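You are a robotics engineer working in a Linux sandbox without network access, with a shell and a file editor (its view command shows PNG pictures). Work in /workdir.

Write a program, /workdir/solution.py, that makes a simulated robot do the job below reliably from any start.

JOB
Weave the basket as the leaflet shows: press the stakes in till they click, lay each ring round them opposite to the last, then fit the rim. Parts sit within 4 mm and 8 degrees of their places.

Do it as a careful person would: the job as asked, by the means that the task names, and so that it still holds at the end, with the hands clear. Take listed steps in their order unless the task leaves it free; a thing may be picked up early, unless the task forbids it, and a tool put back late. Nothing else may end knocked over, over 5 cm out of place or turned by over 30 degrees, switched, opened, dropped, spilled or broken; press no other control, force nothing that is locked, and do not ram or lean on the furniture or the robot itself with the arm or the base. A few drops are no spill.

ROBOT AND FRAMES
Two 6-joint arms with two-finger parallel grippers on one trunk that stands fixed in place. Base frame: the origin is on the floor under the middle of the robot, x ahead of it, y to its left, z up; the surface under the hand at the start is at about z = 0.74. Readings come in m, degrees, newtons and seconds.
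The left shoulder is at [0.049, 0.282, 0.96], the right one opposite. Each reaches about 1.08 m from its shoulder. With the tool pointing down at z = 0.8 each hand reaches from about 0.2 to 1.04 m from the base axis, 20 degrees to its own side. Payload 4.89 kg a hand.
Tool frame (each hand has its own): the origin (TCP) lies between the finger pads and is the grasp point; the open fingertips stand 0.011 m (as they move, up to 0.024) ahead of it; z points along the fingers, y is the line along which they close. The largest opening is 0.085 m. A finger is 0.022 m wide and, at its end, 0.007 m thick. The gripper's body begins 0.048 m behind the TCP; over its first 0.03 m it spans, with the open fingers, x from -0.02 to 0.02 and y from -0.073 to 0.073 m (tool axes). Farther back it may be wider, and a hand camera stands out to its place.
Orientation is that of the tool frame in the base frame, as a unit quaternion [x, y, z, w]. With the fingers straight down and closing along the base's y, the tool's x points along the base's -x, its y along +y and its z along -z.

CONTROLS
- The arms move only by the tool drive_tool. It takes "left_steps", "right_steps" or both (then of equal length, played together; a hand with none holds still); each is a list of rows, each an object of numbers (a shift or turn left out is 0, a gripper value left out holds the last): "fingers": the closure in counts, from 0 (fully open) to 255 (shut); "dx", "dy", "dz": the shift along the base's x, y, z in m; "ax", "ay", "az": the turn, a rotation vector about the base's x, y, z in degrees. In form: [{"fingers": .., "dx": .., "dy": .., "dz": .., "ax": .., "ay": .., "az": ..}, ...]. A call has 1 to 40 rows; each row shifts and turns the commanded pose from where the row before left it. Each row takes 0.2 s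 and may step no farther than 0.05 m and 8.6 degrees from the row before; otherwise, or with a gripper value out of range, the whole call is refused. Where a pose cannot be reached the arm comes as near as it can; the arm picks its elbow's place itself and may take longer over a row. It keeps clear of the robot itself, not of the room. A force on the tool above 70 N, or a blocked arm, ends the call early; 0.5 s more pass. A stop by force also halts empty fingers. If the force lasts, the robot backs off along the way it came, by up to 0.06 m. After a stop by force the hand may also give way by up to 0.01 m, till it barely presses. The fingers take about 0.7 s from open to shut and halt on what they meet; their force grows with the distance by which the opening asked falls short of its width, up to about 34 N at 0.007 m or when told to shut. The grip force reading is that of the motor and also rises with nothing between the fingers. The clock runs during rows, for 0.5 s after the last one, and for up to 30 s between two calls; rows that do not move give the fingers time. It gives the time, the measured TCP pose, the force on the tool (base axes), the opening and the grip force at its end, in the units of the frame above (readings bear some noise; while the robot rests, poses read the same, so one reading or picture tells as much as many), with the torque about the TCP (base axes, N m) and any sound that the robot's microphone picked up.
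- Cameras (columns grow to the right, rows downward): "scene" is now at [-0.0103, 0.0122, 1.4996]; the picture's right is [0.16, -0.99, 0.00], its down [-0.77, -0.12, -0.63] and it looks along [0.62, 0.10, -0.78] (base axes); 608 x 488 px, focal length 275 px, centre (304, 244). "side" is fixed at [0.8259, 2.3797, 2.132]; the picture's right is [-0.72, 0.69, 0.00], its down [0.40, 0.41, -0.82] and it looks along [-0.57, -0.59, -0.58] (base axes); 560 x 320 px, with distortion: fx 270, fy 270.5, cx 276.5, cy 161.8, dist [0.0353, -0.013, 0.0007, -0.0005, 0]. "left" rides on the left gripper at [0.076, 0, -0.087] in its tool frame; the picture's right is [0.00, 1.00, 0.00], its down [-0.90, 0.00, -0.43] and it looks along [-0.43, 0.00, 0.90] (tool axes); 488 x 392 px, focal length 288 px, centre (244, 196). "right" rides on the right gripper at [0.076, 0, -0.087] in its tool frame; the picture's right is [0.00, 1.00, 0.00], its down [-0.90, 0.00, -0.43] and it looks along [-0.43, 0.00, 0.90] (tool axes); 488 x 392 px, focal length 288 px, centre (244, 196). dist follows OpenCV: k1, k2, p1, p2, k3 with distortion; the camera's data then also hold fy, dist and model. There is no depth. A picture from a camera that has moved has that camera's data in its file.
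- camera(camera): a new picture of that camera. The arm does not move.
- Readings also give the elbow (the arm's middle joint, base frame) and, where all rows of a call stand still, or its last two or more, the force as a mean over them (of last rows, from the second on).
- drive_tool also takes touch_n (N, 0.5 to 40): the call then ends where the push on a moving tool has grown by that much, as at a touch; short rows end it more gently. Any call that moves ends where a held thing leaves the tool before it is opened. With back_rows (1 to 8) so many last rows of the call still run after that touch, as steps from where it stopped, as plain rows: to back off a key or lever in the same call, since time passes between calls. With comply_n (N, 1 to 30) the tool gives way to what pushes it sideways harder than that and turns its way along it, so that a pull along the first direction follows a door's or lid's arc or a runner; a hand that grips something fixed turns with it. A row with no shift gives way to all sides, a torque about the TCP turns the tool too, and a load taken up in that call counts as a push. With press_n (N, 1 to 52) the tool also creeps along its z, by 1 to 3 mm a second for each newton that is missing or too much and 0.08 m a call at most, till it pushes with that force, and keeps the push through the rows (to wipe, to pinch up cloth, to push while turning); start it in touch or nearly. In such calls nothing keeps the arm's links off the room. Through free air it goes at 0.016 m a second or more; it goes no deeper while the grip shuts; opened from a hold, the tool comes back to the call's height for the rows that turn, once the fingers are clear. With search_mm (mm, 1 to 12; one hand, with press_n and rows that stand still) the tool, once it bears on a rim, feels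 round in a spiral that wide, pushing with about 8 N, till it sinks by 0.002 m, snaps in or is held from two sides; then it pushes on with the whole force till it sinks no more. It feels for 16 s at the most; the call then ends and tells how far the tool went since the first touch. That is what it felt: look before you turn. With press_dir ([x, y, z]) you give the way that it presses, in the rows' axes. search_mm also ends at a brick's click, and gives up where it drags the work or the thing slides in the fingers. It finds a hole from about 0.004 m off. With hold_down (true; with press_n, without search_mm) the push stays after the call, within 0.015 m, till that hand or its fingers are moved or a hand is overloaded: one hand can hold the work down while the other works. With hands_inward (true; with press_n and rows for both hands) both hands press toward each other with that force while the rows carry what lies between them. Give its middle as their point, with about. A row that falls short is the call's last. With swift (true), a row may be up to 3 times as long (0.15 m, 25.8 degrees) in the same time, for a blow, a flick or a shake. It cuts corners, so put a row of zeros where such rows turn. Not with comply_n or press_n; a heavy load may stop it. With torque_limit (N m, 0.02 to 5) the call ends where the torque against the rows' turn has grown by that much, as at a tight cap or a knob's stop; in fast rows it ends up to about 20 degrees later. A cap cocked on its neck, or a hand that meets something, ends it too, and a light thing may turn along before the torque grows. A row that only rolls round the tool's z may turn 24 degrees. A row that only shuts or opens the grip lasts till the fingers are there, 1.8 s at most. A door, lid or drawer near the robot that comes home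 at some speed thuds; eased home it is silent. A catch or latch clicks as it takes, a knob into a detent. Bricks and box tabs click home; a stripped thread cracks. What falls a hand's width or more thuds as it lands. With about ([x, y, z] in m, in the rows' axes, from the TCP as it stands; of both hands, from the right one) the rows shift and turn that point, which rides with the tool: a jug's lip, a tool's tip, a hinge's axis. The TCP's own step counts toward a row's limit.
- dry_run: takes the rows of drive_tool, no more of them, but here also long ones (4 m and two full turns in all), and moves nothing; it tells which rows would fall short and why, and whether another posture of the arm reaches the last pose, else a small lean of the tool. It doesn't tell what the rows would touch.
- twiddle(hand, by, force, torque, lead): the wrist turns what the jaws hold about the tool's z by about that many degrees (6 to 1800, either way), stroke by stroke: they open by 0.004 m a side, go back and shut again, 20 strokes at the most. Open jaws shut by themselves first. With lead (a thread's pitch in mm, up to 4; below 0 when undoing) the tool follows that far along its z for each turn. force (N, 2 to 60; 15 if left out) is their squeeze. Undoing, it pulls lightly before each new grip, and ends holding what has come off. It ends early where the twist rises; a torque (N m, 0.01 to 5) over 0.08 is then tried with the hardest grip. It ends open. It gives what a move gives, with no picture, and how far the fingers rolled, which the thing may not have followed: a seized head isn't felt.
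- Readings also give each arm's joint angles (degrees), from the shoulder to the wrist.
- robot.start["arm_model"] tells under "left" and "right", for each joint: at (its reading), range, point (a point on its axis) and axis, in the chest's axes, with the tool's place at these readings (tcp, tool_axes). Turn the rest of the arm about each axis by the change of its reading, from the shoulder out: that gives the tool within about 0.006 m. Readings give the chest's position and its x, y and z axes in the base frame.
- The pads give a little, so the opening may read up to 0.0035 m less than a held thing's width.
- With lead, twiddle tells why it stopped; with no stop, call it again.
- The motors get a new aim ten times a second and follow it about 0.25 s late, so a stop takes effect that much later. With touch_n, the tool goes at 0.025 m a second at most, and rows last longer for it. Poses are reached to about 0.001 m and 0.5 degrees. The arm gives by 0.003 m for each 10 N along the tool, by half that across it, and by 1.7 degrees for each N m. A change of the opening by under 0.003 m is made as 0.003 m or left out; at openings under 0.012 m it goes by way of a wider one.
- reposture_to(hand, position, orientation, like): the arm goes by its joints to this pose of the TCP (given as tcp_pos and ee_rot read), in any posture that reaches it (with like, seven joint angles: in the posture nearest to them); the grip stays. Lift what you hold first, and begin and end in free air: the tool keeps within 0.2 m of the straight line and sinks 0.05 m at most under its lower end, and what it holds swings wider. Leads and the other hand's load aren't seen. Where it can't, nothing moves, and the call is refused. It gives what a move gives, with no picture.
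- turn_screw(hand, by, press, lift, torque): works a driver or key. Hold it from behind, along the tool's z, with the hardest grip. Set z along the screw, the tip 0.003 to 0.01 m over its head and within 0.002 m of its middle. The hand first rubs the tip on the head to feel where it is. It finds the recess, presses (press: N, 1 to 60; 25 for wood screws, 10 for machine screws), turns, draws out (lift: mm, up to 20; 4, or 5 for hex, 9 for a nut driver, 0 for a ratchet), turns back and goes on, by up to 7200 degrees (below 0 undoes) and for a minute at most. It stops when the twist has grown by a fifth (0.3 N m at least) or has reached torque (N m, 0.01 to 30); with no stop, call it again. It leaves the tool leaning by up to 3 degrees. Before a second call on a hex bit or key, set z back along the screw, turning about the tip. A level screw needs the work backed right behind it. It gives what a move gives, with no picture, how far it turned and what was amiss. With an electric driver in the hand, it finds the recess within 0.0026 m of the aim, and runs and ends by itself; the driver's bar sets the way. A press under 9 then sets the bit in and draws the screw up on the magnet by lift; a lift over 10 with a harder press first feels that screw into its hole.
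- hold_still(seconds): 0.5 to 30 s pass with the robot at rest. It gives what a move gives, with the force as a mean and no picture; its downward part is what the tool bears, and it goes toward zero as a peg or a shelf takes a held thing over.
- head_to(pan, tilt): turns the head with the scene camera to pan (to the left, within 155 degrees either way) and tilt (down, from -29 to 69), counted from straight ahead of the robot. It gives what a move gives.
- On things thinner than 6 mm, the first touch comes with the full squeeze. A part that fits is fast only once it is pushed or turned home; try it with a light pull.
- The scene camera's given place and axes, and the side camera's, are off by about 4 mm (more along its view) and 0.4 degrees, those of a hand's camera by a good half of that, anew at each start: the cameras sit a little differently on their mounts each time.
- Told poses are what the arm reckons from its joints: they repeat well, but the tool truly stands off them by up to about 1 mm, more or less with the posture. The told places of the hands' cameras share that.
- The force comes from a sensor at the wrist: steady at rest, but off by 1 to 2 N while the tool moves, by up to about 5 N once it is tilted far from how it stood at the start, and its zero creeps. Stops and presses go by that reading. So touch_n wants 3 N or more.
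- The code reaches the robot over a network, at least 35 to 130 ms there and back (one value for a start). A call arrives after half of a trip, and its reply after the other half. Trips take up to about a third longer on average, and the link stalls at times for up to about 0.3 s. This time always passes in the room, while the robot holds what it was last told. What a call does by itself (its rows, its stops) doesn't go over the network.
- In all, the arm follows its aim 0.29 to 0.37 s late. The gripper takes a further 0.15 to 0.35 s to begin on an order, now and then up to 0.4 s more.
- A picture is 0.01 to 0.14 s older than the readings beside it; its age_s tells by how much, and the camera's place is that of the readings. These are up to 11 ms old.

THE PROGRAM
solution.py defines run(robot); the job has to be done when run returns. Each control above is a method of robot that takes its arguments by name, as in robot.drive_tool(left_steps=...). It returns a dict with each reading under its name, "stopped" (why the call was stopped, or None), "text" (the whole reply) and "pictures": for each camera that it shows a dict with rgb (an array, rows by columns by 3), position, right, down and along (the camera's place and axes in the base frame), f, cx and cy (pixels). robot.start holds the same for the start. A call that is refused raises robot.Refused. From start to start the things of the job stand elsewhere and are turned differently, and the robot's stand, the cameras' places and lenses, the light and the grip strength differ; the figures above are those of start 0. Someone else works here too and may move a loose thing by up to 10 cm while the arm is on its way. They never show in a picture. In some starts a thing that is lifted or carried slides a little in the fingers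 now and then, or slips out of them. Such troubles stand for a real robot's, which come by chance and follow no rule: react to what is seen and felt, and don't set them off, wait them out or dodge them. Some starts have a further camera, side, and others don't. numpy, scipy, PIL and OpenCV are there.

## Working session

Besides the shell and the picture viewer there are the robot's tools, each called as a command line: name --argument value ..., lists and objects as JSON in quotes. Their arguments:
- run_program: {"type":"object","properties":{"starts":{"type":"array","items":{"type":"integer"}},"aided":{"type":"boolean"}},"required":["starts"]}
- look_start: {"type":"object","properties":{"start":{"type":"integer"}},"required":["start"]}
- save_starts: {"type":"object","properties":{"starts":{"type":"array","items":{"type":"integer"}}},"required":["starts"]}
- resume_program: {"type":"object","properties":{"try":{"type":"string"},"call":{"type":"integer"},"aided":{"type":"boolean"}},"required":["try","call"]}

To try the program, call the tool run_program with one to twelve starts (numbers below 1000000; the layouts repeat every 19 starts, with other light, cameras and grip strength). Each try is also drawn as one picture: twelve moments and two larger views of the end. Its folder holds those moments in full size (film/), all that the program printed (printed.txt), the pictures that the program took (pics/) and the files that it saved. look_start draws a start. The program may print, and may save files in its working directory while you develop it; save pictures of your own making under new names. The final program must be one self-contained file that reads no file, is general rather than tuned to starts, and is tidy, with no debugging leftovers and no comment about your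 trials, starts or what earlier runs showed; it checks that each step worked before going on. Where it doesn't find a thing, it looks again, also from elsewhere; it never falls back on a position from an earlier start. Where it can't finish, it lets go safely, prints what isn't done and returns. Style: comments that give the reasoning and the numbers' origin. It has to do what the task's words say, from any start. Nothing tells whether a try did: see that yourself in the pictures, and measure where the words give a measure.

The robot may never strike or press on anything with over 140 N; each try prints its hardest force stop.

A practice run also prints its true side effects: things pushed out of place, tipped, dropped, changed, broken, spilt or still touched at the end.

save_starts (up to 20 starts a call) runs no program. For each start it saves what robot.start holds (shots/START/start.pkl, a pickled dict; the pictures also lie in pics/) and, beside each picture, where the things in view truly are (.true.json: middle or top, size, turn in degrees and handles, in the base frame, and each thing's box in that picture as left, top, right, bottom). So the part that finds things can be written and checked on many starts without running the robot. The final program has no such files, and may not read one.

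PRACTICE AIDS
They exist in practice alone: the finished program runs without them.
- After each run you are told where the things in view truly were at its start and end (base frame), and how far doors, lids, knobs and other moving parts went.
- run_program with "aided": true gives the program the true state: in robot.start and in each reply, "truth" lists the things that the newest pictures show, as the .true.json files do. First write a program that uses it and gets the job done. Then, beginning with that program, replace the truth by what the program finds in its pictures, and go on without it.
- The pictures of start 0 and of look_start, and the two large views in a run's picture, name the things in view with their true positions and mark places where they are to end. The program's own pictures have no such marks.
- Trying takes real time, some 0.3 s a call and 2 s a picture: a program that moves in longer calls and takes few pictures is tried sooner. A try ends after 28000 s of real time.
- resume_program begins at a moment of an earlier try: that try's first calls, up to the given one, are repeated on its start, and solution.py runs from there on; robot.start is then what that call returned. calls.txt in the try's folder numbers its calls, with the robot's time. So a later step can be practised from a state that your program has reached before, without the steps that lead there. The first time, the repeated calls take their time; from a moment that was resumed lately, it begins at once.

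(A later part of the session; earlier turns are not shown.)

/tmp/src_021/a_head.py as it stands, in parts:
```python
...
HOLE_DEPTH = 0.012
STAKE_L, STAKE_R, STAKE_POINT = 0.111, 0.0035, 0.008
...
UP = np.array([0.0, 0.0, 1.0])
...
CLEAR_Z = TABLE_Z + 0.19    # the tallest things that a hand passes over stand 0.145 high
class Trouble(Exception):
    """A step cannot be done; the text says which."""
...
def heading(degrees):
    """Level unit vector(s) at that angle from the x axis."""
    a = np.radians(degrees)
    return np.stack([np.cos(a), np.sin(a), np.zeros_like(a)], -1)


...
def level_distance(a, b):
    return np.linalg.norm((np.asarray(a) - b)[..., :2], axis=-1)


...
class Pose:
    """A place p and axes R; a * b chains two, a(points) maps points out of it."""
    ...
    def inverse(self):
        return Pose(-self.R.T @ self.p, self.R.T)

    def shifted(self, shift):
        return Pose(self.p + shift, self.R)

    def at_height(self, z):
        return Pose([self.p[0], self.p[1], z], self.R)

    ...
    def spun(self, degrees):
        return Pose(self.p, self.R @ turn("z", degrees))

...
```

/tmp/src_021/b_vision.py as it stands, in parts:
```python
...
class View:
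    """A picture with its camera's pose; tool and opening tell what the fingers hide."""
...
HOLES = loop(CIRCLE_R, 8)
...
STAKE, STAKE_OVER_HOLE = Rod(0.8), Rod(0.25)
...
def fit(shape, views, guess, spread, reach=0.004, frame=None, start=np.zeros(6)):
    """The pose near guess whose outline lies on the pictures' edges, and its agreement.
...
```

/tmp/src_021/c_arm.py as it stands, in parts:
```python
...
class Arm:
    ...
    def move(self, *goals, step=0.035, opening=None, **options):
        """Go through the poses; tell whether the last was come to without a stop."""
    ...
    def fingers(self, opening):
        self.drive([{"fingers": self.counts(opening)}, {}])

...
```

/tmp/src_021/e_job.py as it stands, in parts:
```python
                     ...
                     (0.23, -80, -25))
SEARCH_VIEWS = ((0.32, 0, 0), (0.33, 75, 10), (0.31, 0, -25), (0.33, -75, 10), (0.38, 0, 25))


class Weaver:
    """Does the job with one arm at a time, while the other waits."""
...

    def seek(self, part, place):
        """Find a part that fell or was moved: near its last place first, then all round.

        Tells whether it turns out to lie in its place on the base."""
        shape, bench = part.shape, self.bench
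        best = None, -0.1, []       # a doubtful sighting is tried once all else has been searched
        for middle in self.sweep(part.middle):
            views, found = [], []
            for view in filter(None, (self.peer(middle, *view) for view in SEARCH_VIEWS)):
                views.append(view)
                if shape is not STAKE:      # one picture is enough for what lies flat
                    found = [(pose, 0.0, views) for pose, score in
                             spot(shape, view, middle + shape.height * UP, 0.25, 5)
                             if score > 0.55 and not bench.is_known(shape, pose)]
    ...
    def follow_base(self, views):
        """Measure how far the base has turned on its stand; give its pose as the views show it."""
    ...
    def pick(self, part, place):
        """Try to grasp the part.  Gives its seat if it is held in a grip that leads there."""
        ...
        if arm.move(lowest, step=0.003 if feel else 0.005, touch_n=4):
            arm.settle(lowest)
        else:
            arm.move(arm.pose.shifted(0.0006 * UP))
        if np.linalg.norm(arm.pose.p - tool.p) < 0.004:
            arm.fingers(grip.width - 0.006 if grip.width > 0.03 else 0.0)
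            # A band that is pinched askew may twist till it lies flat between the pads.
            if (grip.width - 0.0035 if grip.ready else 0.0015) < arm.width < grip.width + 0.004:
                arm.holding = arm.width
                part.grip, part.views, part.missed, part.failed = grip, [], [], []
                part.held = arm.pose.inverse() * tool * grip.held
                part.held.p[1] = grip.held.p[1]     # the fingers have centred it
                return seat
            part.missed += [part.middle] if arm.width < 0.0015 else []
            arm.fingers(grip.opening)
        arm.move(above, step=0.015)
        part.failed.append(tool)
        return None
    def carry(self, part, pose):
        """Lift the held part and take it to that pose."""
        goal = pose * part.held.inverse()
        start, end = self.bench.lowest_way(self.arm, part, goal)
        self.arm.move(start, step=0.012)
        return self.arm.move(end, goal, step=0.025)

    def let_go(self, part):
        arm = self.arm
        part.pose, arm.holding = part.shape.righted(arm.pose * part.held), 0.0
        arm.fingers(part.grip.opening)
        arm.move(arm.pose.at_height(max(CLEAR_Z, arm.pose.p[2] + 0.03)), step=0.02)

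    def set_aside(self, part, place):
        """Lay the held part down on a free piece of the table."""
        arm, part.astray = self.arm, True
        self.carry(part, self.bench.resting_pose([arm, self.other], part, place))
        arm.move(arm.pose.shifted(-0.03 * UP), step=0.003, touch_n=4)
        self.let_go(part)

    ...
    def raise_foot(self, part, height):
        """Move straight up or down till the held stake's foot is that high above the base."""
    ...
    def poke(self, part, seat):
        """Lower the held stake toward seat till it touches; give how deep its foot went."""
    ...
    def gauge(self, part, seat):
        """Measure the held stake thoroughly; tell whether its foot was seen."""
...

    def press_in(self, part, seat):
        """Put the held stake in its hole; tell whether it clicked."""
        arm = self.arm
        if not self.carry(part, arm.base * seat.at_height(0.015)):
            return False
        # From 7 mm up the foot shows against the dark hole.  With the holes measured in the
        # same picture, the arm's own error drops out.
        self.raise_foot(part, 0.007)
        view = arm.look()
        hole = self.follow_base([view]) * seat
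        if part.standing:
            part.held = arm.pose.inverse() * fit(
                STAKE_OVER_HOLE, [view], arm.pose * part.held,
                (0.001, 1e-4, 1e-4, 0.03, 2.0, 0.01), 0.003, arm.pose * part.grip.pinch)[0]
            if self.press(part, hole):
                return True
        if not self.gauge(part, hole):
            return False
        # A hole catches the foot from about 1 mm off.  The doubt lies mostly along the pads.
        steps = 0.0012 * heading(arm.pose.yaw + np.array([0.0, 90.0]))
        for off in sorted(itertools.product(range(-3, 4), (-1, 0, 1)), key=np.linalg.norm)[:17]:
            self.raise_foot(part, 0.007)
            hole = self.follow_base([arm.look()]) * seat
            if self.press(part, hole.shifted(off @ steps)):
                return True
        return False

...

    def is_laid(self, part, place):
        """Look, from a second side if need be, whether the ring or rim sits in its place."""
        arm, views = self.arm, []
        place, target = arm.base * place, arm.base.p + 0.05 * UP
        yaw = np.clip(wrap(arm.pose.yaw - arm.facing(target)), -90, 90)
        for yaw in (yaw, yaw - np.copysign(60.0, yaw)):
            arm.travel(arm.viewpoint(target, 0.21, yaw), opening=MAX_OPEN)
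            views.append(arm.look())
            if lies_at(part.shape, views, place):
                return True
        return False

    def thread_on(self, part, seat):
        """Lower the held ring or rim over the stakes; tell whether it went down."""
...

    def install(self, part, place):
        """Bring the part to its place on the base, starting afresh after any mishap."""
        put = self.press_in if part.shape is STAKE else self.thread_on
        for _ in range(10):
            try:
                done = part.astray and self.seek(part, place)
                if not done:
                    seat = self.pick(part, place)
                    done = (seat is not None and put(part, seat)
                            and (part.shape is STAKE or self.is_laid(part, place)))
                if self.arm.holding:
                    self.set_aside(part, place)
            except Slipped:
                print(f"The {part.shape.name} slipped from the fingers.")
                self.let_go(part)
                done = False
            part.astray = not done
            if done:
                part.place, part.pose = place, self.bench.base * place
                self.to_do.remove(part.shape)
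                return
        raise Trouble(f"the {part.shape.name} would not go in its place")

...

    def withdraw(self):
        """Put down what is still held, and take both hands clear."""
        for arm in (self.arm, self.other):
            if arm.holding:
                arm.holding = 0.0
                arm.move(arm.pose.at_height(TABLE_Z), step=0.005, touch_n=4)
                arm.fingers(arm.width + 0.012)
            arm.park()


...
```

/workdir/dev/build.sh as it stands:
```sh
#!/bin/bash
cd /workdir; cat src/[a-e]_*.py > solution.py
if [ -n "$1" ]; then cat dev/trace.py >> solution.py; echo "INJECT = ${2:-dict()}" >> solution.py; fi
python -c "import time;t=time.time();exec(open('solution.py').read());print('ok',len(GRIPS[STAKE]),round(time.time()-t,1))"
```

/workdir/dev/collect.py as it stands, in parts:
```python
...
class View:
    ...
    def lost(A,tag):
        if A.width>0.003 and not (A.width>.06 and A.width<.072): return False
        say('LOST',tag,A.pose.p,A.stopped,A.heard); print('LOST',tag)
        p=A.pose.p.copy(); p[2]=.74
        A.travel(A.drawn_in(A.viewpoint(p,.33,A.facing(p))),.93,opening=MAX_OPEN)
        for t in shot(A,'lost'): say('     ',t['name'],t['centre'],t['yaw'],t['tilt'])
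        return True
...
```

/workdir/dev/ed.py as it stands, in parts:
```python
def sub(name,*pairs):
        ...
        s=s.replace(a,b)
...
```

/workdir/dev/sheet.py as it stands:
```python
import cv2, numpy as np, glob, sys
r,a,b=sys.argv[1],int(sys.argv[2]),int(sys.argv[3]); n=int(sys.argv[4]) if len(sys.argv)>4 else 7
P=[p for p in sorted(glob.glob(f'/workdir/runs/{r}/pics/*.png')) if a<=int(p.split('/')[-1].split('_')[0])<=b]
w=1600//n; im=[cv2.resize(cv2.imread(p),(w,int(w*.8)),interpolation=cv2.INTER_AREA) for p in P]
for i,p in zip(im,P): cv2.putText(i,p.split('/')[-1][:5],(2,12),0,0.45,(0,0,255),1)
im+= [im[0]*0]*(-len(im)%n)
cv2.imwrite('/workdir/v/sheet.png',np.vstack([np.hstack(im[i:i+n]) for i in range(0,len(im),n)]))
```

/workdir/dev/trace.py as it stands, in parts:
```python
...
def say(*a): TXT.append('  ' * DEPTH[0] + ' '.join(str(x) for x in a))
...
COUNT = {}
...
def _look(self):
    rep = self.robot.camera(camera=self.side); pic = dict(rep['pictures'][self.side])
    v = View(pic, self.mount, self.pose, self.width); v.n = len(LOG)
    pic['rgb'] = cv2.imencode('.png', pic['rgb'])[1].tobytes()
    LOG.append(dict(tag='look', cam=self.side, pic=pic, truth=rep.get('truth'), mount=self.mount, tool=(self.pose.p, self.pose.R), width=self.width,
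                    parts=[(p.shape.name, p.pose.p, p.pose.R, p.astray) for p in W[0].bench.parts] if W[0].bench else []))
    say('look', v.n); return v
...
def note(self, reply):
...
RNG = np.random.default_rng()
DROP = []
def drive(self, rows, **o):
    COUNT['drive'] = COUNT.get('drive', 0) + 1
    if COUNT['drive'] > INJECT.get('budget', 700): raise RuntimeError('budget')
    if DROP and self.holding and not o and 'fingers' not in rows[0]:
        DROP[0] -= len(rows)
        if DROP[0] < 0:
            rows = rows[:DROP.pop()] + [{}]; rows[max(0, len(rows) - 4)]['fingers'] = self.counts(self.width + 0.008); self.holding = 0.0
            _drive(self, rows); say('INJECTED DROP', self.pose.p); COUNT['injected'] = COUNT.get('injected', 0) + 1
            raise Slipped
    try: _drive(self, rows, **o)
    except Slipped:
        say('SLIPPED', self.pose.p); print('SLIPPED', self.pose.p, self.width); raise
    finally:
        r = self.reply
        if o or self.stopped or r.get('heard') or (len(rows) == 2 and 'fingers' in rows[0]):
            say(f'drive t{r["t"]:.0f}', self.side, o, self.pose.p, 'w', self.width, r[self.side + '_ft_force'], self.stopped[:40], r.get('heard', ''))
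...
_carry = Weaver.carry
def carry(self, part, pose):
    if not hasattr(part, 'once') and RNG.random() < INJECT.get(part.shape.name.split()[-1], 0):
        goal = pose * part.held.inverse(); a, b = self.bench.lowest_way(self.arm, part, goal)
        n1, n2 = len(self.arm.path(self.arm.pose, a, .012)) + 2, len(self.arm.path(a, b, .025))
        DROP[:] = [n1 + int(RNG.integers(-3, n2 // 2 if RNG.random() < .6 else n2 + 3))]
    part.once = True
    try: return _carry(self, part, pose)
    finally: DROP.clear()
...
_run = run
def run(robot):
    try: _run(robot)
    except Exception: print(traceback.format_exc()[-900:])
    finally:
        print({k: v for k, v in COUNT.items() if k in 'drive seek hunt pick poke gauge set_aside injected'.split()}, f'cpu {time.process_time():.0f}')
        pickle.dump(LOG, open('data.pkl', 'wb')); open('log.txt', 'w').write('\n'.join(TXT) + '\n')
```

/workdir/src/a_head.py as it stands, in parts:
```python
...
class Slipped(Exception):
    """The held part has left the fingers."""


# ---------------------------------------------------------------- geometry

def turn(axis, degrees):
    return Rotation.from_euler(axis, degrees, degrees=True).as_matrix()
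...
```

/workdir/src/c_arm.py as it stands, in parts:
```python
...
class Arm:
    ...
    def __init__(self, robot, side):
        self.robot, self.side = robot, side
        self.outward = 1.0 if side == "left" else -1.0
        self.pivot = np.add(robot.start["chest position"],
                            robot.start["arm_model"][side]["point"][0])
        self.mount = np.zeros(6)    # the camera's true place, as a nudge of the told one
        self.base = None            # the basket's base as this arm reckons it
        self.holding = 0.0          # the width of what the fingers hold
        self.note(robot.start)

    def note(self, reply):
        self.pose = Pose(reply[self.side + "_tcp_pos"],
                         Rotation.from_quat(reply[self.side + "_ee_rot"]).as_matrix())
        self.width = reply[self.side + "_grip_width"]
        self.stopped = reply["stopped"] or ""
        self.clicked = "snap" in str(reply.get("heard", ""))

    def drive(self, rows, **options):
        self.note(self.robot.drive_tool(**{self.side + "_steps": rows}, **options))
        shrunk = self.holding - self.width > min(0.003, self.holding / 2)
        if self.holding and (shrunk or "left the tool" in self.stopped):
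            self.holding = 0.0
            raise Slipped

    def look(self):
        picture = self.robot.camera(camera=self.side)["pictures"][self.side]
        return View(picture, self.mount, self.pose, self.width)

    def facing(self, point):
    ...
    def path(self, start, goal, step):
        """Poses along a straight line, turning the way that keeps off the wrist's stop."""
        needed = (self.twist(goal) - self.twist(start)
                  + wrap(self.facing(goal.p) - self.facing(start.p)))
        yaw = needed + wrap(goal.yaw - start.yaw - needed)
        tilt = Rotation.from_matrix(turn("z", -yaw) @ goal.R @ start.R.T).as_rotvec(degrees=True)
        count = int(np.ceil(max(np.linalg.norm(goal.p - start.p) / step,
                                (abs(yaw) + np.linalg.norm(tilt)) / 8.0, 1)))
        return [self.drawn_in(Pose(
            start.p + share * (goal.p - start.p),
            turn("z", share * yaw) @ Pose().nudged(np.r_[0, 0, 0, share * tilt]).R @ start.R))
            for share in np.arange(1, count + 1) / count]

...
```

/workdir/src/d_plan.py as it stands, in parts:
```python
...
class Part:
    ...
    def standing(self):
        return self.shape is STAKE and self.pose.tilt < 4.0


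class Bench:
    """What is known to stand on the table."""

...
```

View /workdir/v/ends.png

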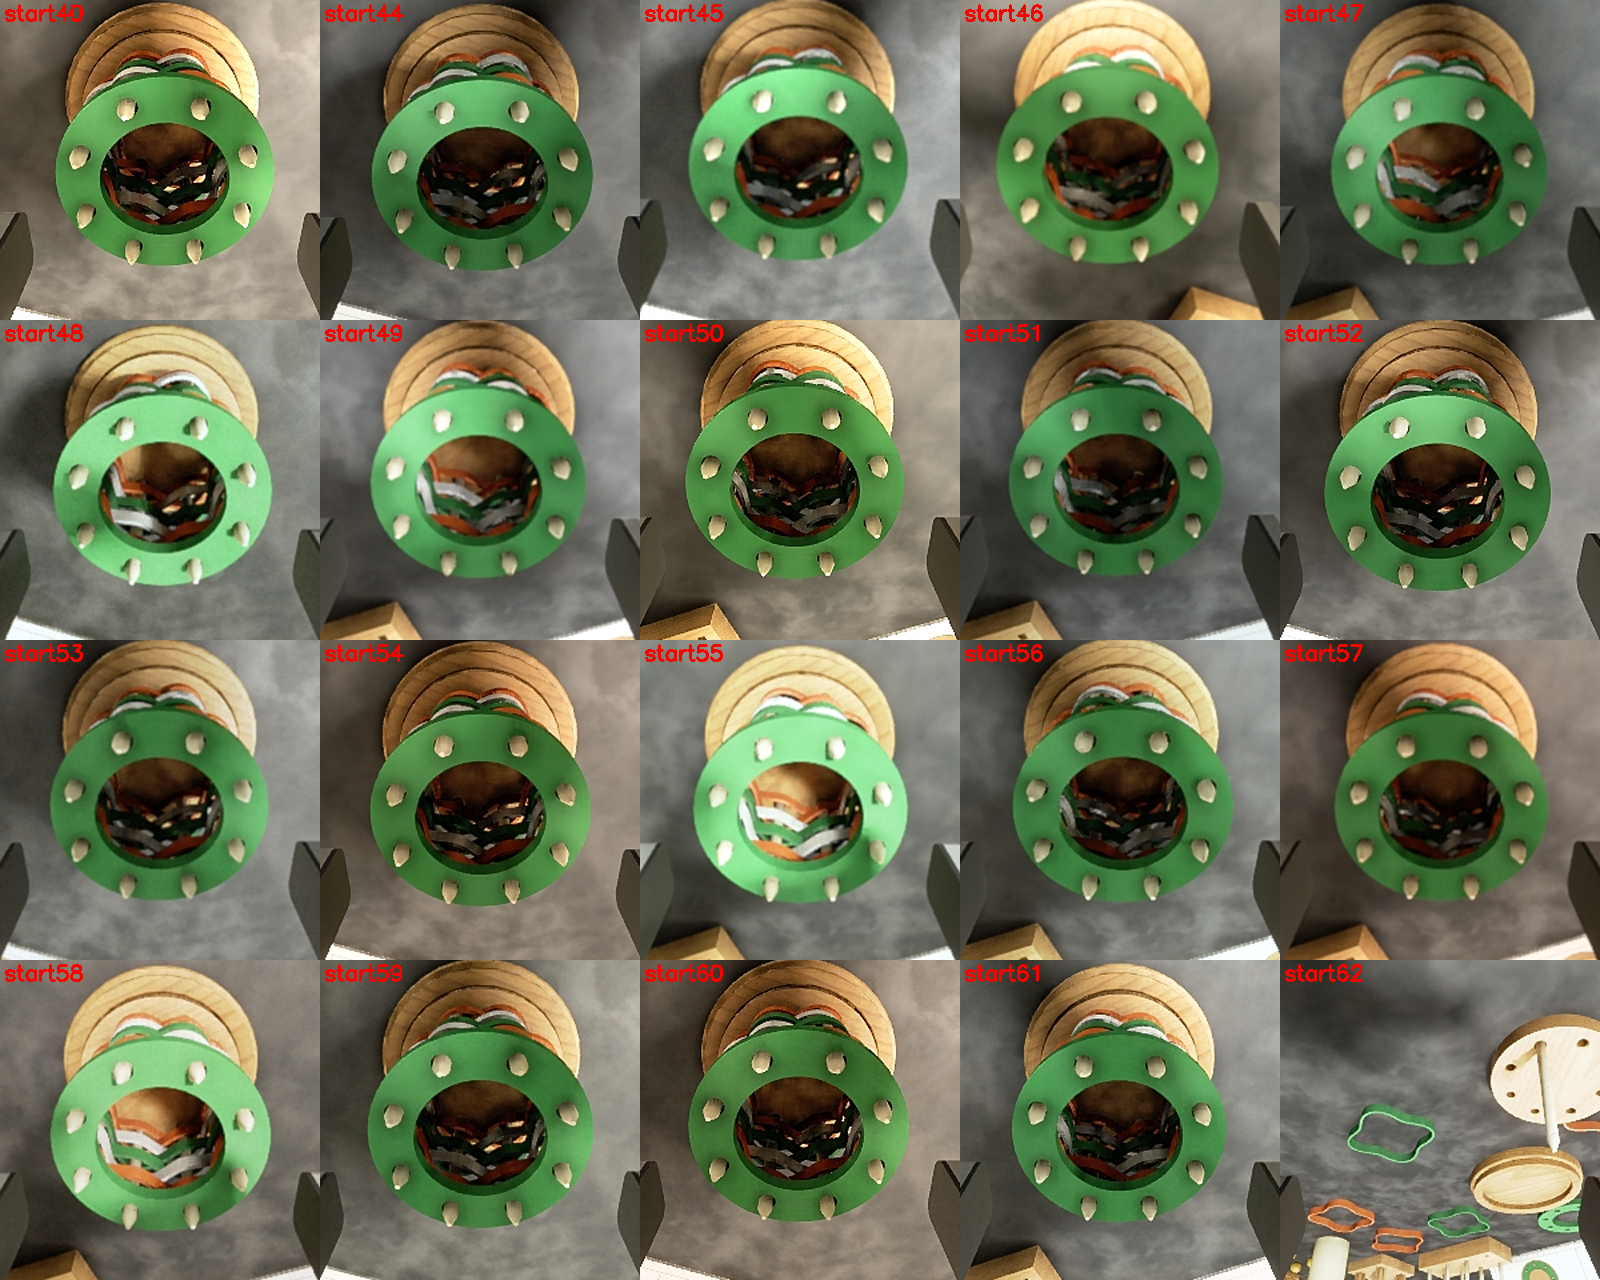

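```bash
cd /workdir
sed -n 30,90p runs/023_start62/calls.txt | awk '{printf "%s:%s%s ", $1,$2,substr($4,1,1)}'; python dev/sheet.py 023_start62 46 135 5
```

```text
30:61.6d 31:61.6c 32:63.8d 33:66.6d 34:66.7c 35:69.7d 36:69.8c 37:76.6d 38:79.5d 39:80.7d 40:82.0d 41:83.5d 42:85.5d 43:89.0d 44:90.1d 45:90.1c 46:91.4d 47:92.5d 48:93.6d 49:94.7d 50:96.4d 51:97.9d 52:99.8d 53:99.8c 54:103.3d 55:103.3c 56:107.5d 57:107.5c 58:111.6d 59:111.6c 60:115.3d 61:115.4c 62:128.9d 63:131.8d 64:133.1d 65:134.4d 66:136.0d 67:137.8d 68:139.4d 69:140.9d 70:140.9c 71:142.3d 72:143.6d 73:144.9d 74:146.2d 75:148.0d 76:149.5d 77:150.9d 78:152.2d 79:153.5d 80:154.8d 81:156.4d 82:158.1d 83:158.1c 84:160.0d 85:160.0c 86:161.9d 87:162.0c 88:164.8d 89:164.8c 90:166.5d 
```

View /workdir/v/sheet.png

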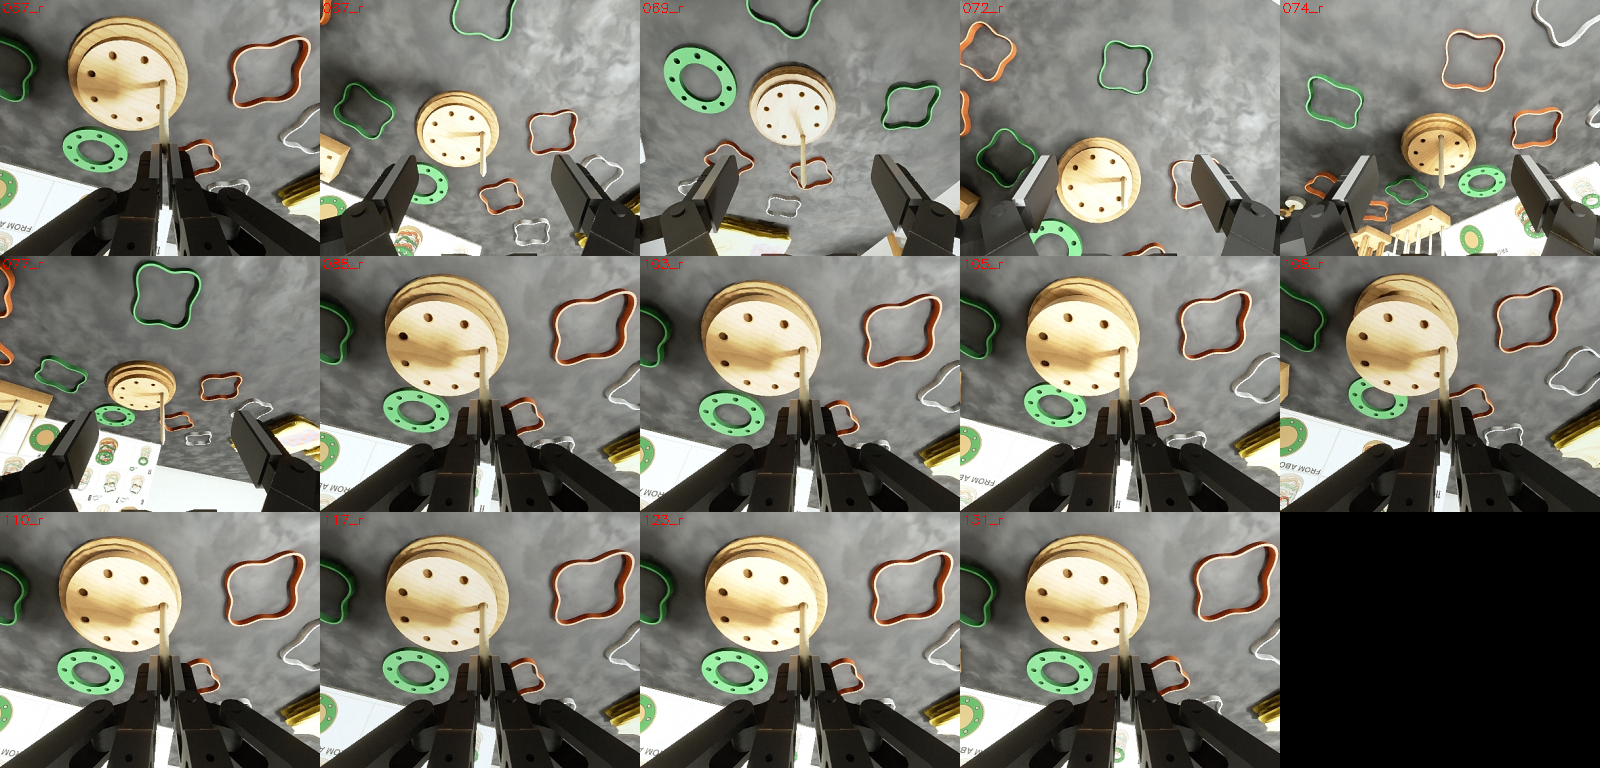

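```bash
cd /workdir && cat > solution.py <<'E'
def run(robot):
    def show(r):
        print(r['t'], r['right_tcp_pos'], r['right_grip_width'], r['right_ft_force'], r['stopped'], r.get('heard'))
    show(robot.start)
    r = robot.camera(camera='right'); print([(t['centre'], t.get('tilt')) for t in r['truth'] if 'stake' in t['name']][:2], r.get('heard'))
    r = robot.drive_tool(right_steps=[{'fingers': 201}, {}]); show(r)
    r = robot.camera(camera='right'); print([(t['centre'], t.get('tilt')) for t in r['truth'] if 'stake' in t['name']][:2], r.get('heard'))
E
```

```text
(no output)
```

resume_program --try "023_start62" --call 50 --aided true

```text
start 62: the program ran to its end; ended at 98 s after 3 calls; force stops 0; side effects: none; picture: runs/024_start62/film.png
truly, at the start (base frame, m): orange wavy ring middle [0.669, 0.151, 0.745], turned -92.0 degrees; orange wavy ring middle [0.69, -0.247, 0.745], turned -45.0 degrees; white wavy ring middle [0.881, 0.291, 0.745], turned -93.0 degrees; green wavy ring middle [0.81, -0.122, 0.745], turned -52.0 degrees; green wavy ring middle [0.583, -0.048, 0.745], turned -111.0 degrees; white wavy ring middle [0.69, 0.283, 0.745], turned -38.0 degrees; orange wavy ring middle [0.81, -0.247, 0.745], turned -97.0 degrees; orange wavy ring middle [0.834, 0.17, 0.745], turned 13.0 degrees; basket rim middle [0.895, 0.021, 0.744], turned -80.0 degrees; rolled paper stake middle [0.908, -0.137, 0.802], turned 90.0 degrees; rolled paper stake middle [0.908, -0.177, 0.802], turned 90.0 degrees; rolled paper stake middle [0.908, -0.217, 0.802], turned 90.0 degrees; rolled paper stake middle [0.908, -0.257, 0.801], turned 90.0 degrees; rolled paper stake middle [0.952, -0.137, 0.802], turned 90.0 degrees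; rolled paper stake middle [0.952, -0.177, 0.802], turned 90.0 degrees; rolled paper stake middle [0.952, -0.217, 0.802], turned 90.0 degrees
truly, at the end (base frame, m): orange wavy ring middle [0.669, 0.151, 0.745], turned -92.0 degrees; orange wavy ring middle [0.69, -0.247, 0.745], turned -45.0 degrees; white wavy ring middle [0.881, 0.291, 0.745], turned -93.0 degrees; green wavy ring middle [0.81, -0.122, 0.745], turned -52.0 degrees; green wavy ring middle [0.583, -0.048, 0.745], turned -111.0 degrees; white wavy ring middle [0.69, 0.283, 0.745], turned -38.0 degrees; orange wavy ring middle [0.81, -0.247, 0.745], turned -97.0 degrees; orange wavy ring middle [0.834, 0.17, 0.745], turned 13.0 degrees; basket rim middle [0.895, 0.021, 0.744], turned -80.0 degrees; rolled paper stake middle [0.727, 0.047, 0.812], turned 135.0 degrees; rolled paper stake middle [0.908, -0.217, 0.802], turned 90.0 degrees; rolled paper stake middle [0.908, -0.257, 0.801], turned 90.0 degrees; rolled paper stake middle [0.952, -0.137, 0.802], turned 90.0 degrees; basket floor middle [0.755, 0.018, 0.76], turned -91.0 degrees; basket leaflet middle [1.093, 0.021, 0.873], turned -88.0 degrees; paper shade middle [0.76, -0.352, 0.775], turned -90.0 degrees
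96.4 [0.7264, 0.0464, 0.8966] 0.018 [0.5, 0.0, -0.1] None None
[([0.727, 0.047, 0.812], 0), ([0.908, -0.177, 0.802], 0)] None
97.5 [0.7264, 0.0464, 0.8966] 0.018 [0.7, 0.2, -0.1] None None
[([0.727, 0.047, 0.812], 0), ([0.908, -0.177, 0.802], 0)] None
```

```bash
cd /workdir && cat runs/023_start62/pics/057_right.json; cat runs/023_start61/pics/05[5-9]_right.json; cat runs/024_start62/calls.txt | tail -5; dev/build.sh dev "dict(budget=42)"
```

```text
{"position": [0.6436, -0.0007, 0.95], "right": [-0.5037, 0.8639, -0.0023], "down": [0.6578, 0.3852, 0.6473], "along": [0.5601, 0.3245, -0.7622], "f": 287.5, "cx": 244.0, "cy": 196.0, "age_s": 0.022}{"position": [0.5594, 0.0781, 0.9432], "right": [-0.7096, 0.7046, 0.0032], "down": [0.5349, 0.5358, 0.6532], "along": [0.4585, 0.4653, -0.7572], "f": 287.5, "cx": 244.0, "cy": 196.0, "age_s": 0.05}49 94.7 s drive_tool
50 96.4 s drive_tool
51 96.4 s camera
52 97.5 s drive_tool
53 97.6 s camera
ok 753 1.3
```

run_program --starts '[62]' --aided true

```text
start 62: the program ran to its end; ended at 115 s after 59 calls; force stops 0; side effects: bk stake1 is still touched; picture: runs/025_start62/film.png
truly, at the start (base frame, m): orange wavy ring middle [0.669, 0.151, 0.745], turned -92.0 degrees; orange wavy ring middle [0.69, -0.247, 0.745], turned -45.0 degrees; white wavy ring middle [0.881, 0.291, 0.745], turned -93.0 degrees; green wavy ring middle [0.81, -0.122, 0.745], turned -52.0 degrees; green wavy ring middle [0.583, -0.048, 0.745], turned -111.0 degrees; white wavy ring middle [0.69, 0.283, 0.745], turned -38.0 degrees; orange wavy ring middle [0.81, -0.247, 0.745], turned -97.0 degrees; orange wavy ring middle [0.834, 0.17, 0.745], turned 13.0 degrees; basket rim middle [0.895, 0.021, 0.744],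 turned -80.0 degrees; rolled paper stake middle [0.908, -0.137, 0.802], turned 90.0 degrees; rolled paper stake middle [0.908, -0.177, 0.802], turned 90.0 degrees; rolled paper stake middle [0.908, -0.217, 0.802], turned 90.0 degrees; rolled paper stake middle [0.908, -0.257, 0.801], turned 90.0 degrees; rolled paper stake middle [0.952, -0.137, 0.802], turned 90.0 degrees; rolled paper stake middle [0.952, -0.177, 0.802], turned 90.0 degrees; rolled paper stake middle [0.952, -0.217, 0.802], turned 90.0 degrees
truly, at the end (base frame, m): orange wavy ring middle [0.669, 0.151, 0.745], turned -92.0 degrees; orange wavy ring middle [0.69, -0.247, 0.745], turned -45.0 degrees; white wavy ring middle [0.881, 0.291, 0.745], turned -93.0 degrees; green wavy ring middle [0.81, -0.122, 0.745], turned -52.0 degrees; green wavy ring middle [0.583, -0.048, 0.745], turned -111.0 degrees; white wavy ring middle [0.69, 0.283, 0.745], turned -38.0 degrees; orange wavy ring middle [0.81, -0.247, 0.745], turned -97.0 degrees; orange wavy ring middle [0.834, 0.17, 0.745], turned 13.0 degrees; basket rim middle [0.895, 0.021, 0.744], turned -80.0 degrees; rolled paper stake middle [0.727, 0.047, 0.812], turned 134.0 degrees; rolled paper stake middle [0.908, -0.177, 0.838], turned 90.0 degrees; rolled paper stake middle [0.908, -0.217, 0.802], turned 90.0 degrees; rolled paper stake middle [0.908, -0.257, 0.801], turned 90.0 degrees; rolled paper stake middle [0.952, -0.137, 0.802], turned 90.0 degrees; rolled paper stake middle [0.952, -0.177, 0.802], turned 90.0 degrees; rolled paper stake middle [0.952, -0.217, 0.802], turned 90.0 degrees
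   ~~~^^^^^^^^^^^^
  File "solution.py", line 1641, in g
    try: r = f(*a, **k)
             ~^^^^^^^^^
  File "solution.py", line 1474, in press_in
    if not self.carry(part, arm.base * seat.at_height(0.015)):
           ~~~~~~~~~~^^^^^^^^^^^^^^^^^^^^^^^^^^^^^^^^^^^^^^^^
  File "solution.py", line 1712, in carry
    try: return _carry(self, part, pose)
                ~~~~~~^^^^^^^^^^^^^^^^^^
  File "solution.py", line 1412, in carry
    return self.arm.move(end, goal, step=0.025)
           ~~~~~~~~~~~~~^^^^^^^^^^^^^^^^^^^^^^^
  File "solution.py", line 812, in move
    self.drive(rows[first:first + 40], **options)
    ~~~~~~~~~~^^^^^^^^^^^^^^^^^^^^^^^^^^^^^^^^^^^
  File "solution.py", line 1690, in drive
    if COUNT['drive'] > INJECT.get('budget', 700): raise RuntimeError('budget')
                                                   ^^^^^^^^^^^^^^^^^^^^^^^^^^^^
RuntimeError: budget

{'drive': 43, 'pick': 2, 'poke': 1} cpu 8
```

```bash
cd /workdir && dev/build.sh; sed -n '/^>install/,$p' runs/025_start62/log.txt | cut -c1-190 | head -50
```

```text
ok 753 0.8
>install <stake [ 0.9074 -0.1365  0.7987] t0 y0> P[-0.0283  0.0283 -0.012 ] y0 t0
  >pick <stake [ 0.9074 -0.1365  0.7987] t0 y0> P[-0.0283  0.0283 -0.012 ] y0 t0
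    >plan = (right, G(pinch[0.003 0.    0.012] w0.007 c0.0 a15 h0.091 True), P[ 0.9072 -0.1365  0.8481] y-15 t165, P[-0.0283  0.0283 -0.012 ] y30 t0)
    drive t79 right {'touch_n': 4} [ 0.907  -0.1358  0.8481] w 0.0184 [0.7, 0.8, 0.0]  
    drive t83 right {} [ 0.9079 -0.1362  0.8481] w 0.0067 [0.4, -0.4, 0.8]  
  <pick = P[-0.0283  0.0283 -0.012 ] y30 t0
  >press_in <stake [ 0.9074 -0.1365  0.7987] t0 y0> P[-0.0283  0.0283 -0.012 ] y30 t0
    >lowest_way = (P[ 0.9079 -0.1362  0.8854] y-15 t165, P[0.7264 0.0469 0.8854] y30 t165)
    drive t90 right {'touch_n': 5} [0.7265 0.0468 0.8778] w 0.0067 [0.5, 0.5, -0.1]  
    look 16
    >follow_base (V16) = P[0.7545 0.0182 0.7675] y0 t0
    >poke <stake [ 0.9074 -0.1365  0.7987] t0 y0> P[0.7261 0.0464 0.7555] y30 t0
      drive t91 right {'touch_n': 5} [0.7262 0.0466 0.8763] w 0.0067 [0.1, 0.4, 0.1]  
      drive t98 right {'touch_n': 5} [0.7267 0.0467 0.8593] w 0.0067 [0.8, 0.8, 1.4] stopped in row 11 (right hand): the forc 
    <poke = 0.011
    drive t99 right {'touch_n': 10} [0.7267 0.0466 0.8583] w 0.0067 [0.1, 0.4, 1.5] stopped in row 5 (right hand): the force snap
    drive t101 right {} [0.7266 0.0466 0.8582] w 0.018 [0.0, 1.4, 0.4]  
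  <press_in = True
<install = None
>install <stake [ 0.9076 -0.1765  0.7987] t0 y0> P[ 0.     0.04  -0.012] y0 t0
  >pick <stake [ 0.9076 -0.1765  0.7987] t0 y0> P[ 0.     0.04  -0.012] y0 t0
    >plan = (right, G(pinch[0.003 0.    0.012] w0.007 c0.0 a15 h0.091 True), P[ 0.9074 -0.1765  0.8481] y-15 t165, P[ 0.     0.04  -0.012] y45 t0)
    drive t109 right {'touch_n': 4} [ 0.9074 -0.1764  0.8481] w 0.018 [0.5, -0.2, -0.1]  
    drive t113 right {} [ 0.9074 -0.1765  0.8482] w 0.0067 [0.8, -1.0, 0.1]  
  <pick = P[ 0.     0.04  -0.012] y45 t0
  >press_in <stake [ 0.9076 -0.1765  0.7987] t0 y0> P[ 0.     0.04  -0.012] y45 t0
    >lowest_way = (P[ 0.9074 -0.1765  0.8855] y-15 t165, P[0.7544 0.0581 0.8855] y45 t165)
  !press_in RuntimeError('budget')
!install RuntimeError('budget')
```

```bash
cd /workdir && cat > solution.py <<'E'
def run(robot):
    def show(r):
        print(r['t'], r['right_tcp_pos'], r['right_grip_width'], r['right_ft_force'], r['stopped'], r.get('heard'))
        r = robot.camera(camera='right'); print([(t['centre'], t.get('tilt')) for t in r['truth'] if 'stake' in t['name']][:1], r.get('heard'))
    show(robot.start)
    for _ in range(2):
        show(robot.drive_tool(right_steps=[{'dz': -0.004}, {'dz': -0.0028}, {'dz': -0.0012}, {}], touch_n=5))
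E
```

```text
(no output)
```

resume_program --try "023_start62" --call 43 --aided true

```text
start 62: the program ran to its end; ended at 91 s after 5 calls; force stops 0; side effects: bk stake0 is still touched; picture: runs/026_start62/film.png
truly, at the start (base frame, m): orange wavy ring middle [0.669, 0.151, 0.745], turned -92.0 degrees; orange wavy ring middle [0.69, -0.247, 0.745], turned -45.0 degrees; white wavy ring middle [0.881, 0.291, 0.745], turned -93.0 degrees; green wavy ring middle [0.81, -0.122, 0.745], turned -52.0 degrees; green wavy ring middle [0.583, -0.048, 0.745], turned -111.0 degrees; white wavy ring middle [0.69, 0.283, 0.745], turned -38.0 degrees; orange wavy ring middle [0.81, -0.247, 0.745], turned -97.0 degrees; orange wavy ring middle [0.834, 0.17, 0.745], turned 13.0 degrees; basket rim middle [0.895, 0.021, 0.744], turned -80.0 degrees; rolled paper stake middle [0.908, -0.137, 0.802], turned 90.0 degrees; rolled paper stake middle [0.908, -0.177, 0.802], turned 90.0 degrees; rolled paper stake middle [0.908, -0.217, 0.802], turned 90.0 degrees; rolled paper stake middle [0.908, -0.257, 0.801], turned 90.0 degrees; rolled paper stake middle [0.952, -0.137, 0.802], turned 90.0 degrees; rolled paper stake middle [0.952, -0.177, 0.802], turned 90.0 degrees; rolled paper stake middle [0.952, -0.217, 0.802], turned 90.0 degrees
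truly, at the end (base frame, m): orange wavy ring middle [0.669, 0.151, 0.745], turned -92.0 degrees; orange wavy ring middle [0.69, -0.247, 0.745], turned -45.0 degrees; white wavy ring middle [0.881, 0.291, 0.745], turned -93.0 degrees; green wavy ring middle [0.81, -0.122, 0.745], turned -52.0 degrees; green wavy ring middle [0.583, -0.048, 0.745], turned -111.0 degrees; white wavy ring middle [0.69, 0.283, 0.745], turned -38.0 degrees; orange wavy ring middle [0.81, -0.247, 0.745], turned -97.0 degrees; orange wavy ring middle [0.834, 0.17, 0.745], turned 13.0 degrees; basket rim middle [0.895, 0.021, 0.744], turned -80.0 degrees; rolled paper stake middle [0.727, 0.047, 0.812], turned 136.0 degrees; rolled paper stake middle [0.908, -0.217, 0.802], turned 90.0 degrees; rolled paper stake middle [0.952, -0.137, 0.802], turned 90.0 degrees; basket floor middle [0.755, 0.018, 0.76], turned -90.0 degrees; basket leaflet middle [1.093, 0.021, 0.873], turned -88.0 degrees; paper shade middle [0.76, -0.352, 0.775], turned -90.0 degrees; flame cap middle [0.67, -0.357, 0.755], turned 90.0 degrees
89.0 [0.7265, 0.0467, 0.8852] 0.0056 [1.0, 0.4, 1.7] None None
[([0.727, 0.047, 0.813], 0)] None
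90.1 [0.7266, 0.0466, 0.8851] 0.0048 [0.8, -0.1, 1.8] stopped in row 3 (right hand): the force on the tool changed by as much as was asked; the commanded pose now lies on the row's line, as far along as the tool got snap
[([0.727, 0.047, 0.812], 0)] None
91.3 [0.7266, 0.0465, 0.8851] 0.0048 [1.2, 0.1, 1.5] stopped in row 3 (right hand): the force on the tool changed by as much as was asked; the commanded pose now lies on the row's line, as far along as the tool got None
[([0.727, 0.047, 0.812], 0)] None
```

```bash
cd /workdir && dev/build.sh; grep -h "drive.* w 0.00" runs/01[79]*/log.txt | sed 's/.* w //' | awk '{print $1}' | sort | uniq -c | awk '{printf "%s:%s ", $2,$1}'; echo; grep -h "drive" runs/01[2479]*/log.txt | grep -o "snap.*\|thud.*\|click.*" | sort | uniq -c
```

```text
ok 753 0.8
0.0029:2 0.004:1 0.0043:1 0.0048:3 0.005:1 0.0052:1 0.0053:1 0.006:3 0.0067:260 0.0068:192 0.0069:309 0.0079:2 
    159 snap
      2 thud
```

```bash
cd /workdir && for f in runs/01[2479]*/log.txt; do awk -v f=$f '/^>install/{s=($2=="<stake")} s&&/drive.* w 0.00/{for(i=1;i<=NF;i++) if($i=="w") print $(i+1)}' $f; done | sort | uniq -c | awk '{printf "%s:%s ", $2,$1}'; echo
PYTHONPATH=dev python - <<'E'
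from ed import *
sub('a_head', '''    """The held part has left the fingers."""
''', '''    """The held part has left the fingers."""


class Clicked(Slipped):
    """The held stake has latched.  Moving it any more would lift the base out of its stand."""
''')
sub('c_arm', '''        self.holding = 0.0          # the width of what the fingers hold
''', '''        self.holding = 0.0          # while a part is held: the opening under which it is lost
''', '''        self.clicked = "snap" in str(reply.get("heard", ""))

    def drive(self, rows, **options):
        self.note(self.robot.drive_tool(**{self.side + "_steps": rows}, **options))
        shrunk = self.holding - self.width > min(0.003, self.holding / 2)
        if self.holding and (shrunk or "left the tool" in self.stopped):
            self.holding = 0.0
            raise Slipped

    def look(self):
        picture = self.robot.camera(camera=self.side)["pictures"][self.side]
        return View(picture, self.mount, self.pose, self.width)
''', '''        self.time = reply["t"]

    def mind_load(self, reply):
        """Break off whatever is being done with the held part once it latches or is lost."""
        clicked = "snap" in str(reply.get("heard"))
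        if self.holding and (clicked or self.width < self.holding
                             or "left the tool" in self.stopped):
            self.holding = 0.0
            raise Clicked if clicked else Slipped

    def drive(self, rows, **options):
        reply = self.robot.drive_tool(**{self.side + "_steps": rows}, **options)
        self.note(reply)
        self.mind_load(reply)

    def look(self):
        reply = self.robot.camera(camera=self.side)
        self.mind_load(reply)
        return View(reply["pictures"][self.side], self.mount, self.pose, self.width)
''', '''        count = int(np.ceil(max(np.linalg.norm(goal.p - start.p) / step,
''', '''        # Down among things it goes 12 mm a row at most.  Should it meet one, the 0.3 s of lag at
        # 3.3 N a mm then add no more than 60 N to the 70 N at which the robot stops.
        sink = start.p[2] - goal.p[2] if goal.p[2] < CLEAR_Z else 0.0
        count = int(np.ceil(max(np.linalg.norm(goal.p - start.p) / step, sink / 0.012,
''')
s=open('src/e_job.py').read()
old=s[s.index('    def press_in'):s.index('    def is_laid')]
old2=s[s.index('    def install'):s.index('    def withdraw')]
sub('e_job', '''(0.38, 0, 25))
''', '''(0.38, 0, 25))
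PATIENCE = 2700.0       # seconds; about four times what the job's moves add up to
''', '''                arm.holding = arm.width
''', '''                # Pads that close by 1 mm more on a stake have only its point left between them.
                arm.holding = (2 * STAKE_R - 0.001 if part.shape is STAKE
                               else max(arm.width - 0.003, arm.width / 2))
''', old, '''    def push_home(self):
        for force in (10, 20, 30):      # the stake slides in the fingers at about 23 N
            self.arm.move(self.arm.pose.shifted(-0.012 * UP), step=0.002, touch_n=force)

    def work_in(self, part, seat):
        """Take the held stake to its hole and try it there, ever more thoroughly."""
        arm = self.arm
        if not self.carry(part, arm.base * seat.at_height(0.015)):
            return
        # From 7 mm up the foot shows against the dark hole.  With the holes measured in the
        # same picture, the arm's own error drops out.
        self.raise_foot(part, 0.007)
        view = arm.look()
        hole = self.follow_base([view]) * seat
        if part.standing:
            part.held = arm.pose.inverse() * fit(
                STAKE_OVER_HOLE, [view], arm.pose * part.held,
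                (0.001, 1e-4, 1e-4, 0.03, 2.0, 0.01), 0.003, arm.pose * part.grip.pinch)[0]
            if self.poke(part, hole) > HOLE_DEPTH / 2:
                self.push_home()
        if not self.gauge(part, hole):
            return
        # A hole catches the foot from about 1 mm off.  The doubt lies mostly along the pads.
        steps = 0.0012 * heading(arm.pose.yaw + np.array([0.0, 90.0]))
        for off in sorted(itertools.product(range(-3, 4), (-1, 0, 1)), key=np.linalg.norm)[:17]:
            self.raise_foot(part, 0.007)
            hole = self.follow_base([arm.look()]) * seat
            if self.poke(part, hole.shifted(off @ steps)) > HOLE_DEPTH / 2:
                self.push_home()

    def press_in(self, part, seat):
        """Press the held stake into its hole; tell whether it is fast there."""
        hole = self.arm.base(seat.p)
        try:
            if not part.stands_in(hole):
                self.work_in(part, seat)
                return False
            self.push_home()    # it fell in by itself; if it does not click now, it has already
        except Clicked:
            pass
        self.let_go(part)
        return level_distance(part.pose.p, hole) < 0.015      # half way to the next hole

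''', old2, '''    def place_for(self, part):
        """Where on the base the part belongs, given what is fitted so far."""
        bench = self.bench
        fitted = [other for other in bench.parts if other.place]
        if part.shape is not STAKE:
            # Each layer is turned by one stake from the last.
            layers = [other.shape.height for other in fitted if other.shape is not STAKE]
            return Pose((sum(layers) + part.shape.height) * UP).spun(45.0 * len(layers))
        # The hole farthest from the block comes first, so that no stake is in the way of the next.
        hole = max((h for h in HOLES if all(level_distance(h, f.place.p) > 0.01 for f in fitted)),
                   key=lambda h: (part.stands_in(bench.base(h)),
                                  level_distance(bench.base(h), self.block.p)))
        return Pose(hole - HOLE_DEPTH * UP)

    def attempt(self, part):
        """One go at bringing the part to its place; gives that place if it got there."""
        if part.astray and self.seek(part):
            return self.place_for(part)
        place = self.place_for(part)
        seat = self.pick(part, place)
        if seat and (self.press_in(part, seat) if part.shape is STAKE
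                     else self.thread_on(part, seat) and self.is_laid(part, place)):
            return place
        if self.arm.holding:
            self.set_aside(part, place)
        return None

    def install(self, part):
        """Fit the part, starting afresh after any mishap."""
        for _ in range(10):
            if self.arm.time > PATIENCE:
                break
            try:
                part.place = self.attempt(part)
            except Slipped:
                print(f"The {part.shape.name} slipped from the fingers.")
                self.let_go(part)
            part.astray = not part.place
            if part.place:
                part.pose = self.bench.base * part.place
                self.to_do.remove(part.shape)
                return
        raise Trouble(f"the {part.shape.name} would not go in its place")

    def set_stakes(self):
        # The nearest comes first, so that none has to be carried over the others.
        stakes = sorted((part for part in self.bench.parts if part.shape is STAKE),
                        key=lambda part: level_distance(part.middle, self.bench.base.p))
        for count, part in enumerate(stakes):
            try:
                self.install(part)
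            except Trouble:
                # One that fell among the others may be got at once they are gone.
                if count >= len(HOLES):
                    raise
                part.astray = True
                stakes.append(part)

    def weave(self):
        """Lay the rings in the leaflet's order, and then the rim."""
        while self.to_do:
            self.install(min((part for part in self.bench.parts
                              if part.shape is self.to_do[0] and not part.place),
                             key=lambda part: part.astray))

''', '''    def seek(self, part, place):''', '''    def seek(self, part):''',
'''        shape, bench = part.shape, self.bench
        best = None''', '''        shape, bench, place = part.shape, self.bench, self.place_for(part)
        best = None''')
sub('d_plan', '''        return self.shape is STAKE and self.pose.tilt < 4.0
''', '''        return self.shape is STAKE and self.pose.tilt < 4.0

    def stands_in(self, hole):
        return self.standing and level_distance(self.pose.p, hole) < 0.008
''')
sub('/workdir/dev/trace.py', '''    rep = self.robot.camera(camera=self.side); pic''', '''    rep = self.robot.camera(camera=self.side); self.mind_load(rep); pic''',
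'''    except Slipped:
        say('SLIPPED\'''', '''    except Clicked: raise
    except Slipped:
        say('SLIPPED\'''',
'''    part.once = True
''', '''    if not hasattr(part, 'once') and part.standing and not DROP and RNG.random() < INJECT.get('hole', 0):
        part.once = True; arm = self.arm; kind = COUNT['injected'] = COUNT.get('injected', 0) + 1; kind %= 4
        if kind == 3:
            free = [h for h in HOLES if all(level_distance(h, p.place.p) > .04 for p in self.bench.parts if p.place)]
            if free: pose = Pose(arm.base(free[-1] + .015 * UP), pose.R)
        _carry(self, part, pose); h, arm.holding = arm.holding, 0.0; arm.fingers(0.011); say('INJECTED DROP hole kind', kind)
        if kind in (1, 3): raise Slipped
        arm.fingers(0.0)
        if kind == 2: arm.holding = 1e-4 if arm.width > .002 else h; return True
        arm.move(arm.pose.shifted(-0.008 * UP), step=0.002, touch_n=12); raise Slipped
    part.once = True
''', '''    try: _run(robot)
''', '''    if INJECT.get('stakes_only'): Weaver.weave = lambda self: None
    try: _run(robot)
''')
E
grep -n "clicked\|holding" src/*.py | cut -c1-150; dev/build.sh; awk 'length>100' solution.py; dev/build.sh dev "dict(hole=.7,stakes_only=1,budget=450)"
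```

```text
0.0067:484 0.0068:337 0.0069:425 
src/c_arm.py:13:        self.holding = 0.0          # while a part is held: the opening under which it is lost
src/c_arm.py:25:        clicked = "snap" in str(reply.get("heard"))
src/c_arm.py:26:        if self.holding and (clicked or self.width < self.holding
src/c_arm.py:28:            self.holding = 0.0
src/c_arm.py:29:            raise Clicked if clicked else Slipped
src/e_job.py:137:        # One that has not clicked stands 1.5 mm high in its hole.
src/e_job.py:270:                arm.holding = (2 * STAKE_R - 0.001 if part.shape is STAKE
src/e_job.py:291:        part.pose, arm.holding = part.shape.righted(arm.pose * part.held), 0.0
src/e_job.py:446:        if self.arm.holding:
src/e_job.py:491:            if arm.holding:
src/e_job.py:492:                arm.holding = 0.0
src/e_job.py:504:        print("Done: eight stakes clicked in; eight rings and the rim seen in their places.")
ok 753 0.9
ok 753 0.8
```

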